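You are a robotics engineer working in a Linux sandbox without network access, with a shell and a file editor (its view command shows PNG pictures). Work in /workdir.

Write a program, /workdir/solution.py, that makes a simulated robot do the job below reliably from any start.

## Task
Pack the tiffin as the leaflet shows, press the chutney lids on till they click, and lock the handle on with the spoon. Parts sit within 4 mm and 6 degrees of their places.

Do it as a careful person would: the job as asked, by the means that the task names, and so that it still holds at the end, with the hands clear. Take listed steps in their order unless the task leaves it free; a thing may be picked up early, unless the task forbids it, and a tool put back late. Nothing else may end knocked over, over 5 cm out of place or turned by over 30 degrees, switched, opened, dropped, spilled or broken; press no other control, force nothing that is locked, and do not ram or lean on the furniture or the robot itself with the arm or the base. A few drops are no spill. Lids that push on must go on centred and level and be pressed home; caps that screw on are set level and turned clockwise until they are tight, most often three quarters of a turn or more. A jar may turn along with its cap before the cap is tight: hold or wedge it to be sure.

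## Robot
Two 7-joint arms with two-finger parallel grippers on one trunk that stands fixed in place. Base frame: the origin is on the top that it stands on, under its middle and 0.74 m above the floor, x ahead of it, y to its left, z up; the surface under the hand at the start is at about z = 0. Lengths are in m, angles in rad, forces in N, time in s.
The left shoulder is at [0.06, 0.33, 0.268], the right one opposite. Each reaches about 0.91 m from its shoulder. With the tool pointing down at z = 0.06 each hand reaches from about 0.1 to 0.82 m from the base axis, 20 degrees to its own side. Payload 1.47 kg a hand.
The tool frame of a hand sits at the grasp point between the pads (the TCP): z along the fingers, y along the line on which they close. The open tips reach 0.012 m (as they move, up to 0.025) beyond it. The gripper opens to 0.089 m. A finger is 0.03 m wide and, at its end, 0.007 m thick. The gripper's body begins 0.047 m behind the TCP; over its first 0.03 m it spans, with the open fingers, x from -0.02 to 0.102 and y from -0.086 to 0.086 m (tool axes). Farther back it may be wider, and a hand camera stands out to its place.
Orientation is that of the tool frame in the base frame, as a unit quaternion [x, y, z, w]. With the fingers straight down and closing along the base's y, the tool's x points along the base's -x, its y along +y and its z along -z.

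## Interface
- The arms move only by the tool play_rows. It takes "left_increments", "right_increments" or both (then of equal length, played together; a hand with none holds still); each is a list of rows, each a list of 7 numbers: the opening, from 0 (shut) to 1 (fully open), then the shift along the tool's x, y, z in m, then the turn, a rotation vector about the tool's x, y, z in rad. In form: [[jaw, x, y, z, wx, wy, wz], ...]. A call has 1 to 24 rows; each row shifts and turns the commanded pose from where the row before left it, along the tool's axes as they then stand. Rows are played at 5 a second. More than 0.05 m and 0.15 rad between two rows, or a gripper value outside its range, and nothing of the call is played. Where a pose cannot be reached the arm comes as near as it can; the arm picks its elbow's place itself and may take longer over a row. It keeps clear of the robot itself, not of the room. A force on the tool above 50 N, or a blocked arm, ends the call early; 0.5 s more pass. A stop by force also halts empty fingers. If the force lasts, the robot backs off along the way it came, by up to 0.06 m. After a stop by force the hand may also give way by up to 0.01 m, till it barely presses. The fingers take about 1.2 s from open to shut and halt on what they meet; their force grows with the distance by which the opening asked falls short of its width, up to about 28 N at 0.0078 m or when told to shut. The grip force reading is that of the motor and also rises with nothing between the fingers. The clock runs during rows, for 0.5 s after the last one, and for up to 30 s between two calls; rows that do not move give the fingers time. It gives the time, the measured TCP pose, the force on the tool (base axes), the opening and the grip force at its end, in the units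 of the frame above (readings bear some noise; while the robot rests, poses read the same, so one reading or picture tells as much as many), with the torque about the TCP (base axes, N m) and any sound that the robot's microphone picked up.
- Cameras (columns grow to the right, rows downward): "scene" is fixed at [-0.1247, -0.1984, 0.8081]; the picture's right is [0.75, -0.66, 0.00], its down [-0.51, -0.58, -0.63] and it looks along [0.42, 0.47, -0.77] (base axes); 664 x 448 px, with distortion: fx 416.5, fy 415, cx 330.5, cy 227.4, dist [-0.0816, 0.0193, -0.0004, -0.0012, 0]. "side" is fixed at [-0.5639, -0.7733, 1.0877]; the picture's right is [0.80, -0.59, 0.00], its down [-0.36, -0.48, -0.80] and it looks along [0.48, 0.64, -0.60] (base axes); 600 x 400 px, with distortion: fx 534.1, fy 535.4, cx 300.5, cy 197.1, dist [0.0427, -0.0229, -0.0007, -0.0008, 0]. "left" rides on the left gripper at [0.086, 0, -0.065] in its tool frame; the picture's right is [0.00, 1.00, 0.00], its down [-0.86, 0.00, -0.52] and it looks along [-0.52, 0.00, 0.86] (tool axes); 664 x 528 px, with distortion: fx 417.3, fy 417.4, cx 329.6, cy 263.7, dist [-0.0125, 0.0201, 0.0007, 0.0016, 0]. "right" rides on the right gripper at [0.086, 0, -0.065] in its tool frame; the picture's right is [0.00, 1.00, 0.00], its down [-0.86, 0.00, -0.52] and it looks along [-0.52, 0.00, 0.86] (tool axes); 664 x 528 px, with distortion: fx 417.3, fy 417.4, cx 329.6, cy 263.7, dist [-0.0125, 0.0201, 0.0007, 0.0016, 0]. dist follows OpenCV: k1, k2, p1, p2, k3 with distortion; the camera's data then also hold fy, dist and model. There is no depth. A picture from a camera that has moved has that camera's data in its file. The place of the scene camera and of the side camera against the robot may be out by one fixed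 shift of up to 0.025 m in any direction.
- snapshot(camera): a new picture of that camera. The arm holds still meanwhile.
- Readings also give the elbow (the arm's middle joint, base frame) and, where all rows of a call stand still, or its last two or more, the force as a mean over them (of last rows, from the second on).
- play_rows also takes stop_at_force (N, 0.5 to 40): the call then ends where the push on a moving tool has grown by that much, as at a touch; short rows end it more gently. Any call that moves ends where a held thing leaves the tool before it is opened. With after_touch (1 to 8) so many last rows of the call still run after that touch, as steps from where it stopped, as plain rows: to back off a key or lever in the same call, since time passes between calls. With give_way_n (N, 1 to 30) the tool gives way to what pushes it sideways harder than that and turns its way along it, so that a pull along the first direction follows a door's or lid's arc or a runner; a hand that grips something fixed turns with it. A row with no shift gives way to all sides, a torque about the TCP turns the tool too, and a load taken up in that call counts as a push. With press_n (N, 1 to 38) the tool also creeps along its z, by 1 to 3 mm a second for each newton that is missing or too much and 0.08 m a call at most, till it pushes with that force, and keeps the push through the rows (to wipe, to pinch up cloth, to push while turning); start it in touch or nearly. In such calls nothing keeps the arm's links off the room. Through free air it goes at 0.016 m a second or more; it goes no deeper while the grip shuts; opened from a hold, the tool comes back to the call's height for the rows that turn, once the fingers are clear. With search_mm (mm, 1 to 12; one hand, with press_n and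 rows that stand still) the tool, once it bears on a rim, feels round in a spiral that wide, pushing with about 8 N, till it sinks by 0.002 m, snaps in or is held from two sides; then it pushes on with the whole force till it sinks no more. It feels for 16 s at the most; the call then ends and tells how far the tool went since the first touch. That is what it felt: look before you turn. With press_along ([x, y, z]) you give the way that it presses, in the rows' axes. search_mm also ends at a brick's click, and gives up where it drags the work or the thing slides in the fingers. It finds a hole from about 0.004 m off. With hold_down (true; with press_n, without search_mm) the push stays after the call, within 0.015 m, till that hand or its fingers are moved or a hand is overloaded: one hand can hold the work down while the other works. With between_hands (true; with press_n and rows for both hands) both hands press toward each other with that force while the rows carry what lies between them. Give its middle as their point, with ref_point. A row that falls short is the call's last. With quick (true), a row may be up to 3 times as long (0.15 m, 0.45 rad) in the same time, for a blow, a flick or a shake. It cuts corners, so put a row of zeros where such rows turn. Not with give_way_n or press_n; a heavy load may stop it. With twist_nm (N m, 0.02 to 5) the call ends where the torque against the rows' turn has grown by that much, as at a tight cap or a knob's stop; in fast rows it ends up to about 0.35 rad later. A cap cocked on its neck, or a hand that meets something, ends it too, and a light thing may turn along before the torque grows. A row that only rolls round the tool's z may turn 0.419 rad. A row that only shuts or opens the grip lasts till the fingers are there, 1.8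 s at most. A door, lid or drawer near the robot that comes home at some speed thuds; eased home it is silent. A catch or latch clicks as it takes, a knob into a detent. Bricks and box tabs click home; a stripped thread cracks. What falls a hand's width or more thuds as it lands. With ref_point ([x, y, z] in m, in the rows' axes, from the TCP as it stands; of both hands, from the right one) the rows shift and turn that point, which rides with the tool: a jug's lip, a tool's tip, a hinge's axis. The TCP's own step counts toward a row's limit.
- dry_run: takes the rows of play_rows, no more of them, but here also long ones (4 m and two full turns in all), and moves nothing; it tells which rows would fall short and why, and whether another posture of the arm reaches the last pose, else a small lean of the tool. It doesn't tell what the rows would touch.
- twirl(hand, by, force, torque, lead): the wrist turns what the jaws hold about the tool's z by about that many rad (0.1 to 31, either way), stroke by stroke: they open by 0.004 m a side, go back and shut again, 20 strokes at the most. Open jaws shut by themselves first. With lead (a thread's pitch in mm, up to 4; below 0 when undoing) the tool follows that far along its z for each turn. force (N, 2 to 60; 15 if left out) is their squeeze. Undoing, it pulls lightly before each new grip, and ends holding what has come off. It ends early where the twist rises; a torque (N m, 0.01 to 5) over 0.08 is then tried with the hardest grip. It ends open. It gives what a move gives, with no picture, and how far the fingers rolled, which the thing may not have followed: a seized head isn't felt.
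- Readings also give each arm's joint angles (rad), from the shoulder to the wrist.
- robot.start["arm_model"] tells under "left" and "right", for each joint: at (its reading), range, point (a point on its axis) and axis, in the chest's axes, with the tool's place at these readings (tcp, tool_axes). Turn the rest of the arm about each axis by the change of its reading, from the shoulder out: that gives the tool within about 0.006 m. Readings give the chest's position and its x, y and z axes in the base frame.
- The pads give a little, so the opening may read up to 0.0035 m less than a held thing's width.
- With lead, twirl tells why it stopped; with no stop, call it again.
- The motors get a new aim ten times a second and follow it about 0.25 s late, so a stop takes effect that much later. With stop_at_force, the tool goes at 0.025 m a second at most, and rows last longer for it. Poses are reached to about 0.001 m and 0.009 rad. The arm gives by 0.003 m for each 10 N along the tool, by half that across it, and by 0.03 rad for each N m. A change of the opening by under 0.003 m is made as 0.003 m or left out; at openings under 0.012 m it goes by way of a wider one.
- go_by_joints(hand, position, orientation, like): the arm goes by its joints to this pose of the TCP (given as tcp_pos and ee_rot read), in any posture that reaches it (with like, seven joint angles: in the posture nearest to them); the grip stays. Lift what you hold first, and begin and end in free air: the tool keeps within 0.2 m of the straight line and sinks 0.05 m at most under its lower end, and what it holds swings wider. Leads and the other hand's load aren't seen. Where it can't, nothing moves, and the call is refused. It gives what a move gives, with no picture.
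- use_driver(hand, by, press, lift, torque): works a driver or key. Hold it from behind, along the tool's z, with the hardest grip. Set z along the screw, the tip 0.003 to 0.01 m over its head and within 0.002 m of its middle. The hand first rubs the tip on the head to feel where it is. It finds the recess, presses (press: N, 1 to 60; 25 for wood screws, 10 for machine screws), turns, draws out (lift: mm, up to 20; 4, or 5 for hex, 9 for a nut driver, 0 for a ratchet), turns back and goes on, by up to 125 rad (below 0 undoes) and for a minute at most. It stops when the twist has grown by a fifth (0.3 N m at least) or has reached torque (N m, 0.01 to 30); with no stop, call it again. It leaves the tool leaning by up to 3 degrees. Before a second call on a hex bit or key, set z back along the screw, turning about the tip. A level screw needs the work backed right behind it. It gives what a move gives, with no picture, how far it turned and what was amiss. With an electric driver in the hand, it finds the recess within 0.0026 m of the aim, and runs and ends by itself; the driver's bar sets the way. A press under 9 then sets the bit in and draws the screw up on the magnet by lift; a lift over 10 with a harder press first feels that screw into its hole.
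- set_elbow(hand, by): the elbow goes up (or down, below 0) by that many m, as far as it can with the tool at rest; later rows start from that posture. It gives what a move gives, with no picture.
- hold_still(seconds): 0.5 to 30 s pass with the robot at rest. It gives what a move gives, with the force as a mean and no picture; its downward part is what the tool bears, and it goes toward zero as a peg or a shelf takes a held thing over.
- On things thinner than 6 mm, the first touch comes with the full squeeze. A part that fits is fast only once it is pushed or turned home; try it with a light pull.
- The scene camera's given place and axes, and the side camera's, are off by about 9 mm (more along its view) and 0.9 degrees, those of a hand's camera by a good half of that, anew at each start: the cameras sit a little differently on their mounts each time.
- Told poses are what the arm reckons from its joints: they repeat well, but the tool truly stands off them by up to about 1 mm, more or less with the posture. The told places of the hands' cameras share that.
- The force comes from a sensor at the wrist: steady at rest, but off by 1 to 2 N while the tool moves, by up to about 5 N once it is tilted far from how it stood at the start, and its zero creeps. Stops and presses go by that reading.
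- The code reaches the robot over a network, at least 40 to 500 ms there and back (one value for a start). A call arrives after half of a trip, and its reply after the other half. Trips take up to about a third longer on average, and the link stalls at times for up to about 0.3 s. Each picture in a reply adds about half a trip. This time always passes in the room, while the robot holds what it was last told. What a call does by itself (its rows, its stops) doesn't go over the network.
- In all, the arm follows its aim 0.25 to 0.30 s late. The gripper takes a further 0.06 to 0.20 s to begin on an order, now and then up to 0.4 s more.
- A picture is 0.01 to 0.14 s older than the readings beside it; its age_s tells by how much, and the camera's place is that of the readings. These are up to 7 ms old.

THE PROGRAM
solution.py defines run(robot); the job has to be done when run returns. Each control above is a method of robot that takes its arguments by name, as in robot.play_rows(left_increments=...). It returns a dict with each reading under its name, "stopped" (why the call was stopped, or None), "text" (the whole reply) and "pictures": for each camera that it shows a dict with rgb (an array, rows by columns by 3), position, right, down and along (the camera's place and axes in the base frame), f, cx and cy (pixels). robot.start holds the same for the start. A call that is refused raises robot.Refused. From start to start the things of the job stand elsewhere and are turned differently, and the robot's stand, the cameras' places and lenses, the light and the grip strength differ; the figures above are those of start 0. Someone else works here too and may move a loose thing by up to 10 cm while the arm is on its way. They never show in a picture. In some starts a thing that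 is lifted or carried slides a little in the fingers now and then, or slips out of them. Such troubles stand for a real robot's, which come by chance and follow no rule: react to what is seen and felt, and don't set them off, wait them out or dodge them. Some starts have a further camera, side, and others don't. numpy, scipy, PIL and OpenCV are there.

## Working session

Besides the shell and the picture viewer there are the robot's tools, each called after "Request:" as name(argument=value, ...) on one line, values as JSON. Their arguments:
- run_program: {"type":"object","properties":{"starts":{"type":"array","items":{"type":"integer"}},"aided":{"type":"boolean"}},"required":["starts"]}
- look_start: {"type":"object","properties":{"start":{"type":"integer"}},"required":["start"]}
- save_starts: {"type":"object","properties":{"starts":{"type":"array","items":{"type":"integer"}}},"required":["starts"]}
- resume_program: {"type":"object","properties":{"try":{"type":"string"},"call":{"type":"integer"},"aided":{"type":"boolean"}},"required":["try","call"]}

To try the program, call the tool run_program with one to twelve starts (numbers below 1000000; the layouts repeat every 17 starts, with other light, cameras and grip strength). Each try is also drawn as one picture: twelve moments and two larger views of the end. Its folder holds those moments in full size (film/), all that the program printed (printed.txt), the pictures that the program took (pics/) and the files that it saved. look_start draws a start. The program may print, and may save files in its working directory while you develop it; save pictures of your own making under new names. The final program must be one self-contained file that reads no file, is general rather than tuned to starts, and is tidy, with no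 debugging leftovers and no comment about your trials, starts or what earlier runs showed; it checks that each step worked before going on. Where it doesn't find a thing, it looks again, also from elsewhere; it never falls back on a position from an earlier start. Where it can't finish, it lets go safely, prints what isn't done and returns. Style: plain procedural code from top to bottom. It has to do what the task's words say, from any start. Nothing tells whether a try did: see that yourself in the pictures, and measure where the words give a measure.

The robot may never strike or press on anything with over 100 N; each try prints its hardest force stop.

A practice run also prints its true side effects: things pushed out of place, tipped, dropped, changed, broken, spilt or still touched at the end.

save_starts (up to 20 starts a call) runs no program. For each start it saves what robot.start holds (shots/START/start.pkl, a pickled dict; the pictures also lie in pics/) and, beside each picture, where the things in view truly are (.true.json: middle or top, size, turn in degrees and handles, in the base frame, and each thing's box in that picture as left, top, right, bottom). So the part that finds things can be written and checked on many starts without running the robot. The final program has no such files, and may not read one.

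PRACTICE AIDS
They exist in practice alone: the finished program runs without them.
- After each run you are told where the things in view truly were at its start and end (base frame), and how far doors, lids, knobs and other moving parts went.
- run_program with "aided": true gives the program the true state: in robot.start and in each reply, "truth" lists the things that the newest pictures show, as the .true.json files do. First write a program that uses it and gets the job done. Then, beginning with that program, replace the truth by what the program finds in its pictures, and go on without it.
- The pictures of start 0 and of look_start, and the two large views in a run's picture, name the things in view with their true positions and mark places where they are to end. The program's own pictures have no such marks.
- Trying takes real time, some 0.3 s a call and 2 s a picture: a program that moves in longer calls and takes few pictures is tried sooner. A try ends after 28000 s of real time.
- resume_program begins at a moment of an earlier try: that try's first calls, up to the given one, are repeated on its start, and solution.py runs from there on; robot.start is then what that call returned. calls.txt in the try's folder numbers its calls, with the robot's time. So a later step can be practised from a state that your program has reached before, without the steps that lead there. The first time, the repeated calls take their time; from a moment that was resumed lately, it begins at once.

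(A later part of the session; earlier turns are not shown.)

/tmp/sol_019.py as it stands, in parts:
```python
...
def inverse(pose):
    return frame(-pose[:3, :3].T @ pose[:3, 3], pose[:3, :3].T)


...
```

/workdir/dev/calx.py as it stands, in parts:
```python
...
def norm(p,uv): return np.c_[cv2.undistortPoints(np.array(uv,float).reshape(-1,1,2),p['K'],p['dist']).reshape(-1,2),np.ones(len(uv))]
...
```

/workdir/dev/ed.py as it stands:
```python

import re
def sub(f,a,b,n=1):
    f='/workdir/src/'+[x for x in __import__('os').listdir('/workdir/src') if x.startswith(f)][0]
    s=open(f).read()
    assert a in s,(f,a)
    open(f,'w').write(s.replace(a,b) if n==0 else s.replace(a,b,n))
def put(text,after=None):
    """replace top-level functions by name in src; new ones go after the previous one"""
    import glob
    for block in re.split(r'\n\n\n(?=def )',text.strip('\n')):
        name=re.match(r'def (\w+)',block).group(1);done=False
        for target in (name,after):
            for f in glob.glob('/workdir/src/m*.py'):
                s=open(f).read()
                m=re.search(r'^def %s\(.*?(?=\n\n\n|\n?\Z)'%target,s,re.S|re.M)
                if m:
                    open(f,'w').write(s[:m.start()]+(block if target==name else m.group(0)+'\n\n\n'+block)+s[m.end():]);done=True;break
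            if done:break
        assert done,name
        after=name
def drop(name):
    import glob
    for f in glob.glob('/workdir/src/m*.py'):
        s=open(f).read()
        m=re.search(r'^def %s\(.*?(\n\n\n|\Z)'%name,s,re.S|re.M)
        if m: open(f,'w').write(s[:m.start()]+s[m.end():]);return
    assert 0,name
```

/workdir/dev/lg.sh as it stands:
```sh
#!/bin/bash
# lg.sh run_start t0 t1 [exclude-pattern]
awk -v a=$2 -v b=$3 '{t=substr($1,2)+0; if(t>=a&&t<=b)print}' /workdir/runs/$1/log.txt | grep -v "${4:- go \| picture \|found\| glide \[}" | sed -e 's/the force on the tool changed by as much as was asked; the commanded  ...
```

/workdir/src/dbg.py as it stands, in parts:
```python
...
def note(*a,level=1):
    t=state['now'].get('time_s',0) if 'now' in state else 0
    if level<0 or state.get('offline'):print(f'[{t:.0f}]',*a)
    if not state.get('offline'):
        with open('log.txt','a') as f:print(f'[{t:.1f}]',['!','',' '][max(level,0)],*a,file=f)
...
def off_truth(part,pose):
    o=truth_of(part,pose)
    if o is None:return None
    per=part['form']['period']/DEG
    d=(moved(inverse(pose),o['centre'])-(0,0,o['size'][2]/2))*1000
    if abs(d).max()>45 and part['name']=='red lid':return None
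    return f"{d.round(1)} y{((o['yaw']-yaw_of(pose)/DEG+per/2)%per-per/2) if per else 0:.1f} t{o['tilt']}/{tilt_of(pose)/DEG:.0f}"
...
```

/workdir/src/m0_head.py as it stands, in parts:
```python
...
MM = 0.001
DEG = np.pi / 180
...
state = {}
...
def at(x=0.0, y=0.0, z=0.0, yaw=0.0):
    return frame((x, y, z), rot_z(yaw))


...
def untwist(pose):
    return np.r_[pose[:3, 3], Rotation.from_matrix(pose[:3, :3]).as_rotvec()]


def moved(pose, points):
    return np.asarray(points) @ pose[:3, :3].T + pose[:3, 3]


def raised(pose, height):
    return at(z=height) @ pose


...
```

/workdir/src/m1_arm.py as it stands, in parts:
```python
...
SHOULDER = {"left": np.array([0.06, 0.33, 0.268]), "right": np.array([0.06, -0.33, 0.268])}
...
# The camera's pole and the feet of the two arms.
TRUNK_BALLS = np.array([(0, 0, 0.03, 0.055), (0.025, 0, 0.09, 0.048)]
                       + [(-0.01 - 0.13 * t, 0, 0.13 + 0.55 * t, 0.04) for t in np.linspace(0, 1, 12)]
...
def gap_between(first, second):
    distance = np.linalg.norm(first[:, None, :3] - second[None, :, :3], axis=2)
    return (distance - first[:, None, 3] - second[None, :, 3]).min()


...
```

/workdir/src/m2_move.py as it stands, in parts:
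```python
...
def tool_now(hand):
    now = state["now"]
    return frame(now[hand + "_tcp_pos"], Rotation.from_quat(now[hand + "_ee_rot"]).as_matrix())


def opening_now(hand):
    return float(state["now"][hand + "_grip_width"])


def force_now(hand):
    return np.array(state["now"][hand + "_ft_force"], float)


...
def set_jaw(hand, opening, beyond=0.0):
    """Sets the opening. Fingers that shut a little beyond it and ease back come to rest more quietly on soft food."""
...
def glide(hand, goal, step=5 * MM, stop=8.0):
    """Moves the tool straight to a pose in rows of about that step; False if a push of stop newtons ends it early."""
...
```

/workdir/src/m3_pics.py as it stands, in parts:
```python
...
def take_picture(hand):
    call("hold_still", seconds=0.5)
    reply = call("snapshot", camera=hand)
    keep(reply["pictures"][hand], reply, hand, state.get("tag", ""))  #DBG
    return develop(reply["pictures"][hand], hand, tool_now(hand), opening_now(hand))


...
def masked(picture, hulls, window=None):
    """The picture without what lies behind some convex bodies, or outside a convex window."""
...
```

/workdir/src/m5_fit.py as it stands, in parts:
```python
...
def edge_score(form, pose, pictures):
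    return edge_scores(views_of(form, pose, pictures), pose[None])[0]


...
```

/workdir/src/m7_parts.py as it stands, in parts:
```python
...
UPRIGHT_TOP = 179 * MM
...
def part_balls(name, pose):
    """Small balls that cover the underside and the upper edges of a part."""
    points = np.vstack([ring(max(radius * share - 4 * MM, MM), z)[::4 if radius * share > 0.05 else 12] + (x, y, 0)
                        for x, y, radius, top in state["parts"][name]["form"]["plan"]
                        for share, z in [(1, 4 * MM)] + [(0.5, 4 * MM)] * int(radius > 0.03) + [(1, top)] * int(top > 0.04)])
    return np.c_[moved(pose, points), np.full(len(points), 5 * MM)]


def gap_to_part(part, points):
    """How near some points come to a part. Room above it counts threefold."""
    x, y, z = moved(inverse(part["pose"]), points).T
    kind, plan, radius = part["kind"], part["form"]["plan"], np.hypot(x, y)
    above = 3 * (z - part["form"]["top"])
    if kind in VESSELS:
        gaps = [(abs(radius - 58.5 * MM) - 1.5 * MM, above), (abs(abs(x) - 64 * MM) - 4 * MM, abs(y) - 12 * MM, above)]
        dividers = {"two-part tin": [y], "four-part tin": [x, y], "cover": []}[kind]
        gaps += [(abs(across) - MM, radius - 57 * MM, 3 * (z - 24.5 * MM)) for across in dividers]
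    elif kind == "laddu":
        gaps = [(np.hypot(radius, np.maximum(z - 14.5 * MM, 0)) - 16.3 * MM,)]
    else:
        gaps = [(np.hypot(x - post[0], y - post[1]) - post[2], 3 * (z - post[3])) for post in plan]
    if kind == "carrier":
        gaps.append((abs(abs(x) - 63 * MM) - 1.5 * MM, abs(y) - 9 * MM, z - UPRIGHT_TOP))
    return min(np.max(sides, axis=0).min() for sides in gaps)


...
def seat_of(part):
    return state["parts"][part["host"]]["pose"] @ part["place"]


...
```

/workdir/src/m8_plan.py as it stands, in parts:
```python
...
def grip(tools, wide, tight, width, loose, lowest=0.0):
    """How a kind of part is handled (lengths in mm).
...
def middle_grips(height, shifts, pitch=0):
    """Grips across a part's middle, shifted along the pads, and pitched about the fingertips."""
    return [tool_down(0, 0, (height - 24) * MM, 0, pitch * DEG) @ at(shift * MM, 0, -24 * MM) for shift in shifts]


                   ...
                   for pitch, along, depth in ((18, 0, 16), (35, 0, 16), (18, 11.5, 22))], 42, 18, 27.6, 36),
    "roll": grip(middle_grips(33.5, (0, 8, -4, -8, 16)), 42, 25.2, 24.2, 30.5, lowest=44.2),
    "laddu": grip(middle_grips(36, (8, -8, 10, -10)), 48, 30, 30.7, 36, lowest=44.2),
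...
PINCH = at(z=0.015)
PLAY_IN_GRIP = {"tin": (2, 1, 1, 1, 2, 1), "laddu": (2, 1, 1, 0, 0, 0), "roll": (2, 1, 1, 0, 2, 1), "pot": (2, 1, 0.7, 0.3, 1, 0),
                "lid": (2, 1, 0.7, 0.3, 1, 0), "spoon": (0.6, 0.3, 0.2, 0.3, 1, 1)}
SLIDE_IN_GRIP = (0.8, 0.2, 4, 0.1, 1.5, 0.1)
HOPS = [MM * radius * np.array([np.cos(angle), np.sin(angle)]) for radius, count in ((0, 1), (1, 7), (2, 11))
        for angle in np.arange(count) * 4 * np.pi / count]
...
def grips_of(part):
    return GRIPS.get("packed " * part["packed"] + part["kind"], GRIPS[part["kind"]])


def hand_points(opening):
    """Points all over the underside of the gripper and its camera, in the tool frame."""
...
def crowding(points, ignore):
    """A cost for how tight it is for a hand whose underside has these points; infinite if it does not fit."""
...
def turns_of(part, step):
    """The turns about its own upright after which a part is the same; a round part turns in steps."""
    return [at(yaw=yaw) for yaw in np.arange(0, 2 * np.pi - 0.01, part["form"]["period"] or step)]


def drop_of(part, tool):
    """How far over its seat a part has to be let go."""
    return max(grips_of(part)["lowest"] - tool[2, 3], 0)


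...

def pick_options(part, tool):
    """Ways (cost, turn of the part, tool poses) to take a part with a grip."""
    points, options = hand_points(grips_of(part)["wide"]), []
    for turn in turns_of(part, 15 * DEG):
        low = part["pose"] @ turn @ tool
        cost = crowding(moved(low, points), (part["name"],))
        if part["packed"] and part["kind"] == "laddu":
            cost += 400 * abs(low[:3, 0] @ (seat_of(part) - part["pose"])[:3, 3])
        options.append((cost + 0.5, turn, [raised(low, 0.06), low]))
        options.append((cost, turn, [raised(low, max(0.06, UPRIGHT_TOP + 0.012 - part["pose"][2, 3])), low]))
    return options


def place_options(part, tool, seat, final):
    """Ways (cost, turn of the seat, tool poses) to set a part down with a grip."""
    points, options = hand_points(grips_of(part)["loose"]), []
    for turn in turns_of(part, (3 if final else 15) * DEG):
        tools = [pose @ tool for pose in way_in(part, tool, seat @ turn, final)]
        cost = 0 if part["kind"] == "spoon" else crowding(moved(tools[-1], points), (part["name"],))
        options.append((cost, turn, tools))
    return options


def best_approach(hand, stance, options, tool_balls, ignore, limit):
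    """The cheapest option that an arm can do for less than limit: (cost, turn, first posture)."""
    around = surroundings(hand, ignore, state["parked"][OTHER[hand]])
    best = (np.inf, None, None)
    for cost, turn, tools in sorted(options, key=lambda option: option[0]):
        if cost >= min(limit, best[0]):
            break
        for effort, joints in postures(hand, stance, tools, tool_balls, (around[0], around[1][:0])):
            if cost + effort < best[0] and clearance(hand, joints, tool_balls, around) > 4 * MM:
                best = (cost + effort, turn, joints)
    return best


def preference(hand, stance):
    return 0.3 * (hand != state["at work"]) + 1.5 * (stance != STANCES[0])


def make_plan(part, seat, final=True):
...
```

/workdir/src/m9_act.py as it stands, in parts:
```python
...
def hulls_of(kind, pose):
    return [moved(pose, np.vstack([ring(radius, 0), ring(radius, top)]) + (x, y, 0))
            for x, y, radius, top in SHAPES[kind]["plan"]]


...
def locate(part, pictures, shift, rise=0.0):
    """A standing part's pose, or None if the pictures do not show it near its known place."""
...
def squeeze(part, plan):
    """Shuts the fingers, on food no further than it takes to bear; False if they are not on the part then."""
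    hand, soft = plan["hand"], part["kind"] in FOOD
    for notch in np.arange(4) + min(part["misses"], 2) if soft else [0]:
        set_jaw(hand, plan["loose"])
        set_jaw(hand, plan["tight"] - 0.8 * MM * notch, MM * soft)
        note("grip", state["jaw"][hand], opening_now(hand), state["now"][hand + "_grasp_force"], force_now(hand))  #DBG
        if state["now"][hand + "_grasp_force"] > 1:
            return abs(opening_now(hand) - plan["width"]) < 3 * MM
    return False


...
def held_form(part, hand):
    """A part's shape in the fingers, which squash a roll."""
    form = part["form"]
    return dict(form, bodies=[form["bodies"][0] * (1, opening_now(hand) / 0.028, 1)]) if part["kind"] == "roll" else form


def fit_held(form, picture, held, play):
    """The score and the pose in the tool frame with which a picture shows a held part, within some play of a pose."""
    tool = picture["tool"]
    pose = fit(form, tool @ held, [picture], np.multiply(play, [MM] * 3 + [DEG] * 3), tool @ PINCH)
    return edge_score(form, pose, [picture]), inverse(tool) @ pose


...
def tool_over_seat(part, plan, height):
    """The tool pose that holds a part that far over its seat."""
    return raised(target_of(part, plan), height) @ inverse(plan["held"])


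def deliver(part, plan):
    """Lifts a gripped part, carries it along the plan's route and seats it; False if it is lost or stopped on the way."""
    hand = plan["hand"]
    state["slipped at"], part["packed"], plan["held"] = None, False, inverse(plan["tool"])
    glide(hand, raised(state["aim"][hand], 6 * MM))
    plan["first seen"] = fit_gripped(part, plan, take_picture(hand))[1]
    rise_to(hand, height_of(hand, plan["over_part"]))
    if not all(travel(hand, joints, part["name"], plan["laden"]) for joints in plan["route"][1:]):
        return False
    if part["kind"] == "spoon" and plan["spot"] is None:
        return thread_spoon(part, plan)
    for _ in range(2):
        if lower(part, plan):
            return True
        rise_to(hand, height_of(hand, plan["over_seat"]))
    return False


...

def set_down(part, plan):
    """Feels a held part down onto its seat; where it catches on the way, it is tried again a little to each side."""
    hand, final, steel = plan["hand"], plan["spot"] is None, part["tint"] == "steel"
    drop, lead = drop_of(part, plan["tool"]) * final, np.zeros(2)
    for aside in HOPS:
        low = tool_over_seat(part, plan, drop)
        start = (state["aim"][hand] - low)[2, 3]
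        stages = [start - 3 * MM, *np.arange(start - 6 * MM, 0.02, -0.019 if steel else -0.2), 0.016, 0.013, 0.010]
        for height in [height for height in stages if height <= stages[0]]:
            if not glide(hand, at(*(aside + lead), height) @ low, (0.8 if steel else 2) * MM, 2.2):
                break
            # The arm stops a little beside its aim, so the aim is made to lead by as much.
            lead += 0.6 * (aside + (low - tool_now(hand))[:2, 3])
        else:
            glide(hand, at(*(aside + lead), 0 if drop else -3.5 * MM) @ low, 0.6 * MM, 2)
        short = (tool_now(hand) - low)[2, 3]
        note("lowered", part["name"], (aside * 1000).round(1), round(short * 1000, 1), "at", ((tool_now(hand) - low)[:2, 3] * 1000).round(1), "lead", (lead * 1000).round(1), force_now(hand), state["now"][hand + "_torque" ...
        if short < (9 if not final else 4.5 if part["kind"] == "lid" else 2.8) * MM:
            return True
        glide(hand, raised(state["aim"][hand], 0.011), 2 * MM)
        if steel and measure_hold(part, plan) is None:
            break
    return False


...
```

```bash
cd /workdir && dev/lg.sh 039_start24 335 357; dev/lg.sh 039_start24 432 462; cat src/m4_shapes.py
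```

```text
[335.4] REBASE [-0.4 0.4 1.8]
[346.1] route right 0 1
[347.2] route right 0 1
[351.4] hold first roll 0.01 0.15 off grip [-0.8 0.1 2.2 0.4 49.6 -1.8] slid [ -1. 0.6 -3.7 -0.4 -15.2 -0.5] true [ 172.6 -48.5 -186.9] y88.1 t0/0 0.024
[354.3] hold first roll -0.02 0.09 off grip [-2.1 -0.5 -1.5 -0. 64.8 -2.3] slid [-0.3 0.2 -4. -0.2 -2.1 -0.1] true [ 172.5 -48.3 -189.8] y88.1 t0/0 0.024
[356.6] ! FAILED first roll [172.7 -47.8 -5.9] y88.4 t0/0
[356.6] route right 0 1
[434.7] grip 0.0244 0.0243 3.0 [0.6 0.2 0.8]
[445.3] route right 0 1
[446.7] said go_by_joints heard: thud
[446.7] said go_by_joints stopped (right hand): the held thing left the tool; the commanded pose is now the measured one
[446.7] route right 1 2
[451.9] route right 0 1
[456.6] hold first roll 0.1 0.24 off grip [-0.6 0.7 3.4 0. -1. -2.7] slid [-0.6 0. -3.9 -0. -1.4 -0.5] true [ 172.3 -59.8 -187. ] y84.5 t0/0 0.0228
[459.6] hold first roll 0.16 0.22 off grip [-1.1 0.7 -0.5 0. 0.4 -3.2] slid [-0.9 0.1 -2.2 -0.1 27.8 -0.3] true [ 172.1 -59.6 -190.2] y84.5 t0/0 0.0228
[461.6] ! FAILED first roll [171.7 -60.5 -6. ] y84.5 t0/0
[461.6] route right 0 1


# ---------------------------------------------------------------- the shapes of the parts (drawn in mm)

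def ring(radius, z, other_radius=None, x=0.0):
    angles = np.linspace(0, 2 * np.pi, 73)
    return np.c_[x + radius * np.cos(angles), (other_radius or radius) * np.sin(angles), np.full(73, float(z))]


def oblong(x_from, x_to, y_from, y_to, z):
    return np.array([(x_from, y_from, z), (x_to, y_from, z), (x_to, y_to, z), (x_from, y_to, z), (x_from, y_from, z)])


def mirrored(line, signs=((1, 1), (-1, 1), (1, -1), (-1, -1))):
    return [np.array(line, float) * (x, y, 1) for x, y in signs]


def dotted(lines, gap):
    """Points along some lines, each with its line's direction: rows of x, y, z, dx, dy, dz."""
    rows = [np.zeros((0, 6))]
    for line in lines:
        line = np.array(line, float)
        steps = np.diff(line, axis=0)
        lengths = np.linalg.norm(steps, axis=1) + 1e-9
        ends = np.cumsum(lengths)
        count = max(1, round(ends[-1] / gap))
        along = (np.arange(count) + 0.5) * ends[-1] / count
        index = np.searchsorted(ends, along)
        ways = steps[index] / lengths[index, None]
        rows.append(np.c_[line[index + 1] - ways * (ends[index] - along)[:, None], ways])
    return np.vstack(rows)


def shape(level, plan, patch, edges=(), details=(), bodies=(), period=0.0):
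    """A kind of part.

    level: the height of its plainest outline; plan: upright cylinders (x, y, radius, top) that cover it;
    patch: lines along which it shows its colour; edges and details: its sharp upper edges;
    bodies: convex pieces that show as outlines; period: the turn after which it looks the same.
    """
    return {"level": level * MM, "top": plan[0][3] * MM, "plan": np.array(plan) * MM, "period": period,
            "patch": dotted([np.array(line) * MM for line in patch], 4 * MM)[:, :3],
            "edges": dotted([np.array(line) * MM for line in edges], 4 * MM),
            "details": dotted([np.array(line) * MM for line in details], 1.5 * MM),
            "bodies": [np.array(body) * MM for body in bodies]}


def tin_shape(height, dividers):
    ears = [line for y in (10.2, 12.2) for line in mirrored([(61, y, height - 3), (67.5, y, height - 3)])]
    return shape(height - 1, [(0, 0, 60, height), (57, 0, 15, height), (-57, 0, 15, height)], [ring(35, height)],
                 edges=[ring(57.4, height - 1), ring(60.2, height - 1)] + dividers, details=ears, period=np.pi)


DIVIDER = mirrored([(-52, 1, 24.5), (52, 1, 24.5)], ((1, 1), (1, -1)))
CROSS_DIVIDER = mirrored([(1, 4, 24.5), (1, 52, 24.5)])
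CROSS_EDGES = dotted([line * MM for line in CROSS_DIVIDER], 3 * MM)
UPRIGHTS = mirrored([(x, y, z) for x in (61.5, 64.5)
                     for y, z in ((-9, 3), (-9, 170), (-4, 179), (4, 179), (9, 170), (9, 3))], ((1, 1), (-1, 1)))
SHAPES = {
    "carrier": shape(4, [(0, 0, 66, 4)], [ring(40, 4)], edges=[ring(65, 3.5)[3:34], ring(65, 3.5)[39:70]],
                     details=mirrored(oblong(61.5, 64.5, -4, 4, 179), ((1, 1), (-1, 1))), bodies=UPRIGHTS, period=np.pi),
    "two-part tin": tin_shape(50, DIVIDER),
    "four-part tin": tin_shape(50, DIVIDER + CROSS_DIVIDER),
    "cover": tin_shape(18, []),
    "handle": shape(2.5, [(0, y, 16, 50) for y in (-28, -9, 9, 28)] + [(x, 0, 20, 3) for x in (-60, -30, 30, 60)],
                    mirrored([(35, 8, 2.5), (55, 8, 2.5)]),
                    edges=mirrored([(14, 16, 2.5), (71, 16, 2.5)]) + mirrored([(76, 0, 2.5), (76, 12, 2.5)])
                    + mirrored([(11, 19, 2.5), (11, 37, 2.5)]),
                    details=mirrored(oblong(60, 66, -10.3, 10.3, 2.5), ((1, 1), (-1, 1))), period=np.pi),
    "spoon": shape(2.5, [(x, 0, 8, 7) for x in range(-88, 50, 16)] + [(64, 0, 15, 7), (80, 0, 15, 7)],
                   [[(-80, 0, 2.5), (85, 0, 2.5)]],
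                   edges=mirrored([(-88, 4.5, 2.5), (48, 4.5, 2.5)], ((1, 1), (1, -1))),
                   details=[ring(22, 6.5, 14, 72), [(-88.5, 4.5, 2.5), (-94, 2, 2.5), (-94, -2, 2.5), (-88.5, -4.5, 2.5)]],
                   period=2 * np.pi),
    "roll": shape(11, [(x, 0, 14, 22) for x in range(-30, 31, 10)], [oblong(-32, 32, -6, 6, 15)],
                  bodies=[np.vstack([ring(11, x, 14, 11)[:, ::-1] for x in (-42, 42)])], period=np.pi),
    "laddu": shape(14.5, [(0, 0, 17, 30)], [ring(9, 14.5)],
                   bodies=[np.vstack([ring(16.1 * np.cos(angle), 14.5 + 15 * np.sin(angle))[::2]
                                      for angle in np.linspace(-1.45, 1.45, 17)])]),
    "pot": shape(28, [(0, 0, 20, 28)], [ring(13, 28)], edges=[ring(20, 28)], details=[ring(18.4, 28)],
                 bodies=[np.vstack([ring(18.8, 0), ring(20, 28)])]),
    "lid": shape(9, [(0, 0, 23, 10)], [ring(15, 10)], edges=[ring(21.7, 10)],
                 bodies=[np.vstack([ring(22.7, 0), ring(22.8, 9), ring(21.7, 10)])]),
}
TINTS = {"steel": (0.345, 0.335, 0.045, 0.03), "yellow": (0.47, 0.363, 0.04, 0.022), "orange": (0.55, 0.33, 0.045, 0.03),
         "red": (0.62, 0.21, 0.09, 0.05), "green": (0.29, 0.47, 0.07, 0.07)}
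```

```bash
cd /workdir && dev/lg.sh 039_start24 318 347 " go \|picture"; dev/lg.sh 039_start24 418 447 " go \|picture";  dev/lg.sh 039_start24 520 585 " go \|picture"; cat runs/039_start24/printed.txt | tail
```

```text
[325.4] glide [ 256.7 -174.3 93.3] [ 0.3 -0.1 -0.8 -0.2 -4. -0.2] [0.2 0.1 0.5] 0.042
[326.5] track first roll 0.84 moved [ 0.6 0.6 0. -0. -0. 0.4] true [-0.9 -0.1 0.2] y-0.2 t0/0 pick first roll
[328.1] glide [ 256. -174.9 72.3] [-0.7 0. -1.5 -0.2 -4. 0.1] [0.5 0.2 0.4] 0.042
[331.4] glide [ 256. -174.9 37.3] [-0.1 -0.6 -1.3 -0.2 -4. 0.1] [0.2 0.4 0.4] 0.042
[334.6] grip 0.0252 0.0249 2.5 [0.2 0.4 0.3]
[335.4] REBASE [-0.4 0.4 1.8]
[336.2] glide [ 256. -174.9 43.3] [ 0.6 0.4 0.6 -0.2 -4. 0.1] [ 0.3 -0.1 -0.2] 0.0249
[346.1] glide [ 256. -174.9 224.5] [ 0.4 0.3 1.3 -0.2 -4. 0.1] [0.3 0.1 0.3] 0.024
[346.1] route right 0 1
[418.0] route right 0 1
[425.6] glide [ 242.9 -173.3 93.3] [-0. -0.1 -1.3 -2. 0.1 -3.8] [0.6 0.3 0.1] 0.042
[426.6] track first roll 0.87 moved [-0.1 -0.1 -0. 0. -0. 0.4] true [0.3 0.3 0.2] y0.3 t0/0 pick first roll
[428.3] glide [ 242.7 -173.4 72.3] [-0.1 -0.1 -0.7 -1.9 2.1 -3.4] [0.4 0.3 0. ] 0.042
[431.7] glide [ 242.7 -173.4 37.3] [-0.6 0.2 -0.8 -4. 0.2 -3.4] [0.6 0.2 0.3] 0.042
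[434.7] grip 0.0244 0.0243 3.0 [0.6 0.2 0.8]
[435.6] glide [ 242.7 -173.4 43.3] [-0. -0.6 -0.8 -2. 0.1 -3.4] [ 0.5 -0.1 -0.2] 0.0243
[445.3] glide [ 242.7 -173.4 224.5] [ 0.1 -0.2 0.1 -4. 0.2 -3.4] [ 0.6 0.4 -0.6] 0.0243
[445.3] route right 0 1
[446.7] said go_by_joints heard: thud
[446.7] said go_by_joints stopped (right hand): the held thing left the tool; the commanded pose is now the measured one
[446.7] route right 1 2
[520.8] route right 0 1
[528.4] glide [ 238.1 -171.3 93.4] [ 0. 0.1 -1.2 3.7 -4.3 -3.2] [0.9 0.2 0. ] 0.042
[529.5] track first roll 0.84 moved [ 0.4 0.4 -0. -0. -0. 0. ] true [-0.4 0.3 0.1] y-0.4 t0/0 pick first roll
[531.1] glide [ 237.7 -171.6 72.4] [-0. 0.1 -0.7 3.8 -2.3 -3.1] [ 0.6 -0.1 0.2] 0.042
[534.5] glide [ 237.7 -171.6 37.4] [-0. 0.2 -0.9 5.8 -2.5 -3.1] [0.5 0.1 0.3] 0.042
[537.8] grip 0.0236 0.0243 3.2 [0.6 0.4 0.4]
[538.6] glide [ 237.7 -171.6 43.4] [-0.3 -0.1 -0.5 0.5 6. -3.1] [ 0.5 0.3 -0.6] 0.0243
[548.4] glide [ 237.7 -171.6 224.5] [-0. -0.3 0.1 0.5 6. -1.1] [ 0.5 0. -0.3] 0.0243
[548.4] route right 0 1
[549.4] route right 0 1
[552.7] glide [311.6 -5.4 224.5] [-0.1 -0.2 -0.1 -4.2 1.6 -0.5] [ 0.6 0.2 -0.1] 0.0243
[553.8] hold first roll 0.43 0.73 off grip [-0.8 -0.4 -1.1 -0.2 -9.6 -4. ] slid [ 0.8 -0.3 0.7 0.2 0.9 0.4] true [-1.4 -0.7 -0.2] y-0.5 t0/0 0.0243
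[553.8] track lower tin 0.95 moved [ 0.4 0.5 -0. -0. 0. 2.4] true [-0.3 -0.1 0.1] y0.3 t0/0 hold first roll
[554.8] glide [312.3 -6.6 225.2] [ 0.4 -0. -0.2 -4. 2.5 2.4] [ 0.7 -0.1 -0.2] 0.0243
[561.5] glide [312.3 -6.6 91.1] [-0.3 0. 1.2 -4. 2.5 2.4] [0.4 0.4 0. ] 0.0243
[562.6] hold first roll 0.5 0.76 off grip [-1. -0.4 -0.7 -0.3 -9.2 -3.9] slid [ 1.1 -0.3 0.3 0.3 1.3 0.3] true [-1. -0.4 -0.5] y-0.5 t0/0 0.0243
[562.6] track lower tin 0.8 moved [-0.2 -0.2 -0. -0. -0. -0.7] true [-0.1 0.1 0.1] y0.4 t0/0 hold first roll
[563.7] glide [312.1 -6.6 90.6] [-0.4 0.1 0.6 -3.9 2.9 1.6] [0.3 0.5 0. ] 0.0243
[564.5] glide [312.1 -6.6 87.6] [-0. 0.1 1. -3.9 2.9 1.6] [0.3 0.5 0. ] 0.0243
[565.3] glide [312.1 -6.6 84.6] [-0.1 0.6 1.5 -3.9 2.9 1.6] [ 0.4 0.4 -0.1] 0.0243
[567.4] glide [311.8 -6.5 70.3] [-0.5 0.6 0.4 -3.9 2.9 1.6] [ 0.7 0.5 -0.1] 0.0243
[568.2] glide [311.7 -6.3 67.3] [ 0.1 -0.1 1.3 -1.1 2.8 1.6] [0.6 0.2 0. ] 0.0243
[569.0] glide [312. -6.5 64.3] [-0.4 0.4 0.7 -3.9 2.9 1.6] [ 0.6 0.2 -0.1] 0.0243
[572.9] glide [311.9 -6.3 54.3] [-0.9 0.4 0. -3.9 2.9 1.6] [0.5 0.4 0. ] 0.0243
[572.9] lowered first roll [0. 0.] -0.0 at [ 0.1 -0.6] lead [-0.3 0.3] [0.5 0.4 0. ] [-0.06, 0.07, 0.0]
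[582.3] glide [311.9 -6.3 224.5] [-0.4 0.8 0. -3.9 2.9 1.6] [0.5 0.4 0.3] 0.03
[582.3] route left 0 1
[583.1] route right 0 1
Not in place: second roll, middle tin, red pot, green pot, red lid, green lid, upper tin, first laddu, second laddu, third laddu, fourth laddu, cover, handle, spoon
{'FAILED': 2, 'search': 9, 'left the tool': 2, 'thud': 1, 'lowered': 2, ' plan ': 6}
lower r [ 0.1 -1. 0. ]; 1roll r [172.6 -50. -6. ] y88.0; 1roll r [171.5 -63.1 -6. ] y84.0; 1roll r [-0.2 -2. 0. ] y-1.0
```

```bash
cd /workdir && cp -r src src_bak4 && cat > /tmp/e.py <<'E'
exec(open('dev/ed.py').read())
sub('m8','middle_grips(33.5, (0, 8, -4, -8, 16))','middle_grips(35.3, (0, 8, -4, -8, 16))')
sub('m7','''    elif kind == "laddu":
        gaps = [(np.hypot(radius, np.maximum(z - 14.5 * MM, 0)) - 16.3 * MM,)]
''','''    elif kind == "laddu":
        gaps = [(np.hypot(radius, np.maximum(z - 14.5 * MM, 0)) - 16.3 * MM,)]
    elif kind == "roll":
        gaps = [(np.hypot(y, np.maximum(z - 8.5 * MM, 0)) - 14 * MM, abs(x) - 42 * MM)]
''')
sub('m1','''TRUNK_BALLS = np''','''TRUNK_BALLS = np''')
put('''def pick_options(part, tool):
    """Ways (cost, turn of the part, tool poses) to take a part with a grip; under a shoulder it is not lifted high."""
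    points, options = hand_points(grips_of(part)["wide"]), []
    lifts = [(0.06, 0.5), (max(0.06, UPRIGHT_TOP + 0.012 - part["pose"][2, 3]), 0)]
    shoulders = np.array([(*place, 0.125) for place in SHOULDER.values()])
    if gap_between(part_balls(part["name"], raised(part["pose"], lifts[1][0])), shoulders) < 0:
        lifts.pop()
    for turn in turns_of(part, 15 * DEG):
        low = part["pose"] @ turn @ tool
        cost = crowding(moved(low, points), (part["name"],))
        if part["packed"] and part["kind"] == "laddu":
            cost += 400 * abs(low[:3, 0] @ (seat_of(part) - part["pose"])[:3, 3])
        options += [(cost + more, turn, [raised(low, lift), low]) for lift, more in lifts]
    return options


def pick_up(part, plan):
    """Looks at the part under the hand and shuts the fingers on it; False if that fails."""
    hand = plan["hand"]
    set_jaw(hand, plan["wide"])
    glide(hand, raised(part["pose"] @ plan["tool"], 0.056))
    state["tag"] = "pick " + part["name"]  #DBG
    pose = locate(part, [take_picture(hand)], (1 if part["packed"] else 4) * MM)
    if pose is None:
        part["lost"] = not part["packed"]
        return False
    if not part["packed"]:
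        part["pose"] = pose
    low, lead = part["pose"] @ plan["tool"], shortfall(hand)
    if glide(hand, raised(low, 0.035)) and not glide(hand, at(*(lead + shortfall(hand)) * 0.4) @ low, 2.5 * MM, 4):
        glide(hand, raised(tool_now(hand), 1.5 * MM))
    high = (tool_now(hand) - low)[2, 3]
    note("pick miss", ((tool_now(hand) - low)[:3, 3] * 1000).round(1))  #DBG
    plan["gripped"] = inverse(raised(plan["tool"], high))
    if high < 3.5 * MM and squeeze(part, plan):
        return True
    state["refused"].append((hand, plan["over_part"]))
    return False


def fit_gripped(part, plan, picture):
    play = PLAY_IN_GRIP.get(part["kind"], PLAY_IN_GRIP["tin"])
    return fit_held(held_form(part, plan["hand"]), picture, plan["gripped"], play)


def measure_hold(part, plan):
    """Finds out how a part sits in the fingers. Gives the picture past the part, or None if they have lost it."""
    hand, form, first = plan["hand"], held_form(part, plan["hand"]), plan["first seen"]
    state["tag"] = "hold " + part["name"]  #DBG
    picture, by_sight = take_picture(hand), part["kind"] in ("spoon", "pot", "lid")
    score, seen = fit_gripped(part, plan, picture) if by_sight else (edge_score(form, picture["tool"] @ first, [picture]), first)
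    slid_score, slid = fit_held(form, picture, first, SLIDE_IN_GRIP)
    slide = untwist(inverse(PINCH) @ slid @ inverse(first) @ PINCH)
    note("hold", part["name"], round(score, 2), round(slid_score, 2), "off grip", (untwist(inverse(plan["gripped"]) @ seen) * 1000).round(1), "slid", (slide * 1000).round(1), "true", off_truth(part, picture["tool"] @ plan["gripped"]), opening_now(hand))  #DBG
    if max(score, slid_score) < 0.35 or abs(opening_now(hand) - plan["width"]) > 3.3 * MM:
        return None
    if slid_score > score + 0.12 and max(np.linalg.norm(slide[:3]) / MM, np.linalg.norm(slide[3:]) / DEG * 1.4) > 1.8:
        seen = slid
    plan["held"] = seen if by_sight else seen @ inverse(first) @ plan["gripped"]
    return masked(picture, hulls_of(part["kind"], picture["tool"] @ seen))
''')
put('''def shortfall(hand):
    """By how much the tool stands off its aim."""
    return (state["aim"][hand] - tool_now(hand))[:3, 3]
''',after='force_now')
sub('m9','None, False, inverse(plan["tool"])','None, False, plan["gripped"]')
E
python3 /tmp/e.py; grep -n 'plan\["tool"\]' src/m9_act.py | cut -c1-170; grep -n "roll" runs/039_start21/log.txt | grep -v "picture\|track" | cut -c1-250
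```

```text
140:            and within_reach(hand, [pose @ plan["tool"] for pose in way_in(part, plan["tool"], seat, plan["spot"] is None)])
142:            and within_reach(hand, [part["pose"] @ plan["pick_turn"] @ plan["tool"]]))
180:    glide(hand, raised(part["pose"] @ plan["tool"], 0.056))
188:    low, lead = part["pose"] @ plan["tool"], shortfall(hand)
193:    plan["gripped"] = inverse(raised(plan["tool"], high))
288:    drop, lead = drop_of(part, plan["tool"]) * final, np.zeros(2)
100:[176.1]   found first roll 0.82 [ 0.2162 -0.0619  0.0041] 12.0
103:[176.1]   found second roll 0.8 [ 0.2307 -0.1201  0.0038] 16.9
195:[385.3]  plan first roll 2.8 right [ 1.0628 -0.5734 -0.      2.5713  0.      1.1438 -2.2877] [ 1.3919 -0.0828 -0.      2.1443 -0.      1.0801  1.2161] False
219:[437.6]  hold first roll 0.31 0.7 off grip [-2.   0.3  0.4  0.5  6.  -1.1] slid [ 1.3  0.8 -0.5 -0.5 10.8 -0.4] true [-0.9  0.4 -1.2] y-0.2 t0/0 0.0248
224:[447.6]  hold first roll 0.36 0.64 off grip [-1.1  0.2 -0.4  0.4 -6.3 -0.7] slid [ 0.7  0.6  0.3 -0.4 -1.5 -0.7] true [-1.  -0.  -1.3] y-0.2 t0/0 0.0248
234:[461.6]  lowered first roll [0. 0.] -0.6 at [-1.2 -0.6] lead [-1.2 -0.2] [ 0.2  0.1 -0.1] [-0.01, 0.03, -0.01]
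247:[483.6] ! first roll r seen [-0.9 -0.1 -0. ] true [-1.  -1.6  0. ] y0.0 t0/0
248:[483.6]  plan second roll 4.1 right [ 0.872  -0.6876 -0.      2.6424  0.      1.1868  0.577 ] [ 1.3593 -0.2005 -0.      2.2656  0.      1.0764  1.1819] False
268:[528.4]  hold second roll 0.76 0.8 off grip [-0.9  0.5 -0.6 -0.  -5.1 -1.5] slid [ 0.2 -0.2 -0.9  0.1 11.  -0.4] true [-0.2  0.3 -0.8] y-0.4 t0/0 0.0248
273:[538.5]  hold second roll 0.75 0.76 off grip [-0.9  0.5 -0.6 -0.  -5.1 -1.5] slid [ 0.2 -0.1  0.   0.1  4.7  0.6] true [ 0.   0.4 -0.8] y-0.4 t0/0 0.0248
282:[551.0]  lowered second roll [0. 0.] 1.7 at [-0.2 -0.1] lead [-0.4 -0.2] [-0.2 -0.2 -0.1] [0.04, -0.02, -0.01]
296:[573.2] ! second roll r seen [5.8 4.3 0. ] true [5.3 2.8 1. ] y0.0 t29/0
```

```bash
cd /workdir; dev/lg.sh 039_start21 536 562 " go \|picture"; grep -h "hold " runs/039_start*/log.txt | awk '{print}' | python3 -c "
import sys,re,numpy as np
for l in sys.stdin:
    m=re.search(r'hold (.*?) (-?[\d.]+) (-?[\d.]+) off grip.*slid \[(.*?)\] true (.*)',l)
    if m:
        s=np.array(m.group(4).split(),float)
        t=re.search(r'\[(.*?)\]',m.group(5))
        if t:
            t=np.array(t.group(1).split(),float)
            if 3<np.abs(t).max()<40: print(l.split()[0],m.group(1),m.group(2),m.group(3),s,m.group(5))
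"
```

```text
[537.1] glide [145. 68.1 91.1] [-0.1 0.4 -1. -3.8 -2.3 -4.2] [-0.3 -0.3 -0.4] 0.0248
[538.5] hold second roll 0.75 0.76 off grip [-0.9 0.5 -0.6 -0. -5.1 -1.5] slid [ 0.2 -0.1 0. 0.1 4.7 0.6] true [ 0. 0.4 -0.8] y-0.4 t0/0 0.0248
[538.5] track lower tin 0.81 moved [ 0.3 -0.2 -0. 0. 0. 14.6] true [-0.4 -0.3 -0.6] y0.0 t0/0 hold second roll
[540.2] glide [145.5 68.1 91.1] [ 0.6 -0.3 -1. -1.8 -2.2 2.2] [-0.6 -0.1 -0.4] 0.0248
[541.3] glide [145.5 68.1 88.1] [-0.6 -0.1 -0.9 -1.8 -2.2 2.2] [-0.4 -0.2 0.1] 0.0235
[542.4] glide [145.9 68.1 85.1] [ 0.2 -0.8 -0.9 -1.8 -2.2 2.2] [-0.5 -0.4 0.1] 0.0235
[544.7] glide [145.6 67.6 70.8] [ 0.4 -0.2 -1.1 -1.8 -2.2 2.2] [-0.4 -0.1 0.1] 0.0235
[545.8] glide [145.3 67.7 67.8] [ 0.6 0.2 -0.9 -1.8 -2.2 2.2] [-0.6 -0.1 0. ] 0.0235
[546.9] glide [145.1 68. 64.8] [ 0.4 -0.2 -1.6 -1.8 -2.2 2.2] [-0.5 -0.1 0.3] 0.0235
[551.0] glide [145.1 67.9 54.8] [ 0.2 -0.1 -1.7 -1.8 -2.2 2.2] [-0.2 -0.2 -0.1] 0.0235
[551.0] lowered second roll [0. 0.] 1.7 at [-0.2 -0.1] lead [-0.4 -0.2] [-0.2 -0.2 -0.1] [0.04, -0.02, -0.01]
[561.3] glide [145.1 67.9 224.5] [ 0.1 0.2 -0.4 -1.8 -2.2 2.2] [-0.5 -0.5 -0.4] 0.0308
[561.3] route left 0 1
[1656.4] first laddu 0.45 0.58 [-0.3  0.5 -0.1 -0.2 -0.8 -0.2] [ 0.9  0.2 -3.5] y0.0 t35/0 0.0321
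[1150.2] upper tin 0.13 0.81 [ -0.3  -0.3   5.5  -0.9 -12.8   2.2] [ 0.8 -0.3 -6. ] y0.7 t1/0 0.0045
[1184.8] upper tin 0.01 0.72 [ -0.4  -0.   11.   -2.5 -17.3  -0.1] [  0.7   0.2 -11.5] y0.7 t1/1 0.0045
[1194.1] upper tin -0.01 0.75 [ -0.2  -0.   10.8  -2.5 -17.3  -0.4] [  0.3  -0.2 -11.2] y0.8 t1/1 0.0045
[1204.0] upper tin 0.01 0.74 [-0.1 -0.1 10.3 -2.8 -9.7  0.5] [  0.9  -0.6 -10.9] y0.8 t1/1 0.0045
[1448.9] second laddu 0.53 0.89 [ 0.3  0.5  0.1 -0.3  0.4 -0.2] [ 0.5 -0.  -3.1] y0.0 t35/0 0.0317
[2109.1] spoon 0.16 0.2 [  0.1  -0.   -8.5   0.4 -37.2   1.4] [  3.2  -0.7 -18.2] y0.2 t15/0 0.0275
[2030.3] fourth laddu 0.51 0.73 [ 1.1 -0.1 -0.4  0.   4.   0. ] [ 0.  -0.8 -3.1] y0.0 t34/0 0.0316
```

```bash
cd /workdir && cat > /tmp/e.py <<'E'
exec(open('dev/ed.py').read())
put('''def set_down(part, plan):
    """Feels a held part down onto its seat; where it catches on the way, it is tried again a little to each side."""
    hand, final, steel, lead = plan["hand"], plan["spot"] is None, part["tint"] == "steel", np.zeros(3)
    for aside in HOPS:
        drop = drop_of(part, inverse(plan["held"])) * final
        low = at(*aside) @ tool_over_seat(part, plan, drop)
        start = (state["aim"][hand] - low)[2, 3]
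        stages = [start - 3 * MM, *np.arange(start - 6 * MM, 0.02, -0.019)] if steel else []
        for height in [height for height in stages + [0.016, 0.013, 0.010] if height < start - 2 * MM]:
            if not glide(hand, at(*lead) @ raised(low, height), (0.8 if steel else 3) * MM, 2.2):
                break
            # The arm stops a little beside its aim, so the aim is made to lead by as much.
            lead += 0.6 * (raised(low, height) - tool_now(hand))[:3, 3]
        else:
            glide(hand, at(*lead) @ raised(low, 0 if drop else -3.5 * MM), (1.2 if drop else 0.6) * MM, 2)
        short = (tool_now(hand) - low)[2, 3]
        note("lowered", part["name"], (aside * 1000).round(1), round(short * 1000, 1), "at", ((tool_now(hand) - low)[:2, 3] * 1000).round(1), "lead", (lead * 1000).round(1), force_now(hand), state["now"][hand + "_torque"])  #DBG
        if short < (9 if not final else 4.5 if part["kind"] == "lid" else 2.8) * MM:
            return True
        glide(hand, raised(state["aim"][hand], 0.011), 2 * MM)
        if steel and measure_hold(part, plan) is None:
            break
    return False
''')
E
python3 /tmp/e.py; grep -n "red lid" runs/039_start21/log.txt | grep "lowered\|hold\|FAIL\|track\|!" | sed 's/  */ /g' | cut -c1-200 | head -50; grep "track red pot" runs/039_start21/log.txt | sed 's/  */ /g'| cut -c1-200
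```

```text
498:[968.8] track red lid 0.77 moved [ 1. -0.2 0. -0. -0. 0. ] true None pick red lid
510:[1001.9] picture 75 right hold red lid
511:[1001.9] hold red lid 0.85 0.85 off grip [-1.9 -0. 0.9 -0.2 -6.7 0. ] slid [ 0.7 0.1 0. -0. 0.8 -0. ] true None 0.0448
512:[1001.9] track red pot 0.76 moved [-0.2 0.2 0. -0. 0. 0. ] true [ 0. -0.5 -0.1] y0.0 t0/0 hold red lid
515:[1008.5] picture 76 right hold red lid
516:[1008.5] hold red lid 0.78 0.78 off grip [-2.2 -0.4 1.2 -0.5 -5.2 0. ] slid [ 1.1 -0.2 -0.6 0. 6.8 0. ] true None 0.0448
517:[1008.5] track red pot 0.74 moved [ 0.1 -0.1 0. -0. -0. 0. ] true [-0.1 -0.4 -0.1] y0.0 t0/0 hold red lid
526:[1020.5] lowered red lid [0. 0.] 6.1 at [-0. 0.1] lead [0.2 0.9] [-0.6 -0.8 0. ] [0.11, -0.12, 0.0]
533:[1028.0] lowered red lid [1. 0.] 7.0 at [0.5 0.7] lead [0.3 0.9] [-0.6 -0.8 -0.2] [0.13, -0.08, 0.01]
540:[1035.6] lowered red lid [-0.2 1. ] 6.5 at [0.1 0.5] lead [0.2 1.1] [-0.7 -0.9 0.3] [0.13, -0.12, 0.01]
547:[1043.4] lowered red lid [-0.9 -0.4] 6.8 at [-0.6 -0. ] lead [0.3 0.8] [-0.4 -0.8 0.2] [0.12, -0.08, 0.0]
554:[1051.3] lowered red lid [ 0.6 -0.8] 6.6 at [ 0.6 -0.8] lead [0.2 0.4] [-0.6 -0.4 -0.7] [0.08, -0.09, 0.0]
561:[1058.9] lowered red lid [0.6 0.8] 6.7 at [0.3 0.8] lead [0.2 1. ] [-0.7 -0.7 0. ] [0.1, -0.12, 0.01]
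568:[1066.3] lowered red lid [-0.9 0.4] 7.4 at [-1.2 0.9] lead [0.1 0.6] [-0.7 -0.6 0.1] [0.1, -0.11, 0.01]
575:[1074.0] lowered red lid [-0.2 -1. ] 6.4 at [-0.3 -0.3] lead [0.5 0.7] [-0.9 -0.8 0.1] [0.13, -0.16, 0.0]
582:[1081.2] lowered red lid [2. 0.] 7.7 at [2.2 0.4] lead [-0.1 0.8] [-1. -0.8 0.2] [0.1, -0.12, 0.01]
589:[1088.4] lowered red lid [0.8 1.8] 8.0 at [0.7 2.1] lead [0. 0.2] [-0.8 -0.6 -0.1] [0.11, -0.11, 0.0]
597:[1097.0] lowered red lid [-1.3 1.5] 7.3 at [-0.7 1.4] lead [0.2 0.6] [-0.6 -0.8 0.4] [0.09, -0.12, 0.0]
604:[1104.5] lowered red lid [-1.9 -0.6] 7.5 at [-1.7 -0.4] lead [-0.1 0.6] [-0.9 -0.8 0.1] [0.12, -0.15, 0.01]
611:[1112.5] lowered red lid [-0.3 -2. ] 5.9 at [-0.4 -1.7] lead [-0. -0.] [-1. -0.8 -0.2] [0.14, -0.15, 0.0]
618:[1120.2] lowered red lid [ 1.7 -1.1] 7.4 at [ 1.1 -0.6] lead [0.1 0.3] [-0.9 -0.6 0. ] [0.09, -0.12, 0.0]
625:[1127.4] lowered red lid [1.7 1.1] 8.1 at [2. 1.2] lead [-0.2 0.1] [-0.9 -0.5 0.3] [0.1, -0.15, 0.0]
633:[1135.6] lowered red lid [-0.3 2. ] 8.0 at [-0.6 1.3] lead [ 0.3 -0.2] [-0.5 -0.4 0.1] [0.07, -0.11, 0.01]
641:[1144.1] lowered red lid [-1.9 0.6] 7.8 at [-1.8 1.1] lead [ 0.1 -0.1] [-0.7 -0.7 0.4] [0.11, -0.1, 0.01]
648:[1151.7] lowered red lid [-1.3 -1.5] 6.6 at [-1.2 -1.2] lead [0.4 0.1] [-0.4 -0.8 0. ] [0.12, -0.09, 0.01]
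655:[1159.9] lowered red lid [ 0.8 -1.8] 6.2 at [ 0.3 -1.3] lead [0.1 0.1] [-0.6 -0.9 -0.3] [0.15, -0.1, -0.01]
659:[1169.2] picture 77 right hold red lid
660:[1169.2] hold red lid 0.84 0.84 off grip [-1.3 -0.1 1. 0.1 -6.3 0. ] slid [ 0.2 0. -0.2 0. 3.6 -0. ] true None 0.0448
661:[1169.2] track red pot 0.77 moved [-0.2 -0.6 -0. 0. 0. -0. ] true [-0. -0.8 -0.1] y0.0 t0/0 hold red lid
664:[1176.0] picture 78 right hold red lid
665:[1176.0] hold red lid 0.79 0.79 off grip [-1.8 0.1 1.3 -0.4 -4. 0. ] slid [ 0.7 0.2 -0.6 -0. 7.8 -0. ] true None 0.0448
666:[1176.0] track red pot 0.74 moved [-0.1 -0.1 0. -0. -0. 0. ] true [ 0. -0.7 -0.1] y0.0 t0/0 hold red lid
675:[1188.0] lowered red lid [0. 0.] 6.6 at [0.3 0.4] lead [-0.1 0.2] [-0.7 -0.9 -0.1] [0.12, -0.1, 0.0]
682:[1195.8] lowered red lid [1. 0.] 6.7 at [0.5 0.3] lead [0.3 0.1] [-0.6 -1.1 0. ] [0.16, -0.07, 0.0]
689:[1203.4] lowered red lid [-0.2 1. ] 7.0 at [-0.4 0.7] lead [0.1 0.2] [-0.9 -1.2 -0.2] [0.16, -0.13, 0.0]
696:[1211.2] lowered red lid [-0.9 -0.4] 6.7 at [-0.9 -0.4] lead [0.2 0.3] [-0.3 -0.7 0.3] [0.13, -0.08, 0.0]
703:[1219.4] lowered red lid [ 0.6 -0.8] 6.2 at [ 0.5 -0.1] lead [0.4 0.5] [-0.5 -0.7 -0.4] [0.13, -0.07, 0.0]
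710:[1226.8] lowered red lid [0.6 0.8] 7.5 at [0.7 0.9] lead [ 0.2 -0. ] [-0.5 -1.2 -0.7] [0.19, -0.07, 0.0]
717:[1234.3] lowered red lid [-0.9 0.4] 7.4 at [-0.9 0.7] lead [0.6 0.3] [-0.6 -1. 0. ] [0.14, -0.12, 0.0]
724:[1243.6] lowered red lid [-0.2 -1. ] 2.0 at [-0.7 -0.5] lead [0.2 0.2] [-0.8 -0.7 0.5] [0.13, -0.11, 0.0]
753:[1297.6] track red lid 0.75 moved [-1. -2.1 0.4 -0. 0. -0. ] true None inspect
754:[1297.6] ! red lid r seen [0. 0. 0.] true None
762:[1308.9] track red lid 0.72 moved [-0.2 0.2 -0. 0. -0. -0. ] true None pick red lid
778:[1337.4] track red lid 0.75 moved [ 1.5 2.8 0.1 -0. 0. -0. ] true None inspect
779:[1337.4] ! red lid r seen [0. 0. 0.] true None
841:[1455.0] track red lid 0.75 moved [-0. -0. -0. 0. 0. -0.] true None inspect
858:[1478.4] track red lid 0.73 moved [ 0.3 0.1 -0.1 -0. 0. -0. ] true None inspect
[791.0] track red pot 0.81 moved [ 1. 0. 0. -0. 0. -0.] true [-1.3 -0.2 0.4] y0.0 t0/0 pick red pot
[863.5] track red pot 0.77 moved [-0.4 -0.5 0. 0. -0. -0. ] true [-0.2 -0.6 -0.6] y0.0 t0/0 inspect
[946.5] track red pot 0.76 moved [ 0.1 -0. 0. 0. -0. -0. ] true [-0.1 -0.3 -0.1] y0.0 t0/0 inspect
[1001.9] track red pot 0.76 moved [-0.2 0.2 0. -0. 0. 0. ] true [ 0. -0.5 -0.1] y0.0 t0/0 hold red lid
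[1008.5] track red pot 0.74 moved [ 0.1 -0.1 0. -0. -0. 0. ] true [-0.1 -0.4 -0.1] y0.0 t0/0 hold red lid
[1169.2] track red pot 0.77 moved [-0.2 -0.6 -0. 0. 0. -0. ] true [-0. -0.8 -0.1] y0.0 t0/0 hold red lid
[1176.0] track red pot 0.74 moved [-0.1 -0.1 0. -0. -0. 0. ] true [ 0. -0.7 -0.1] y0.0 t0/0 hold red lid
```

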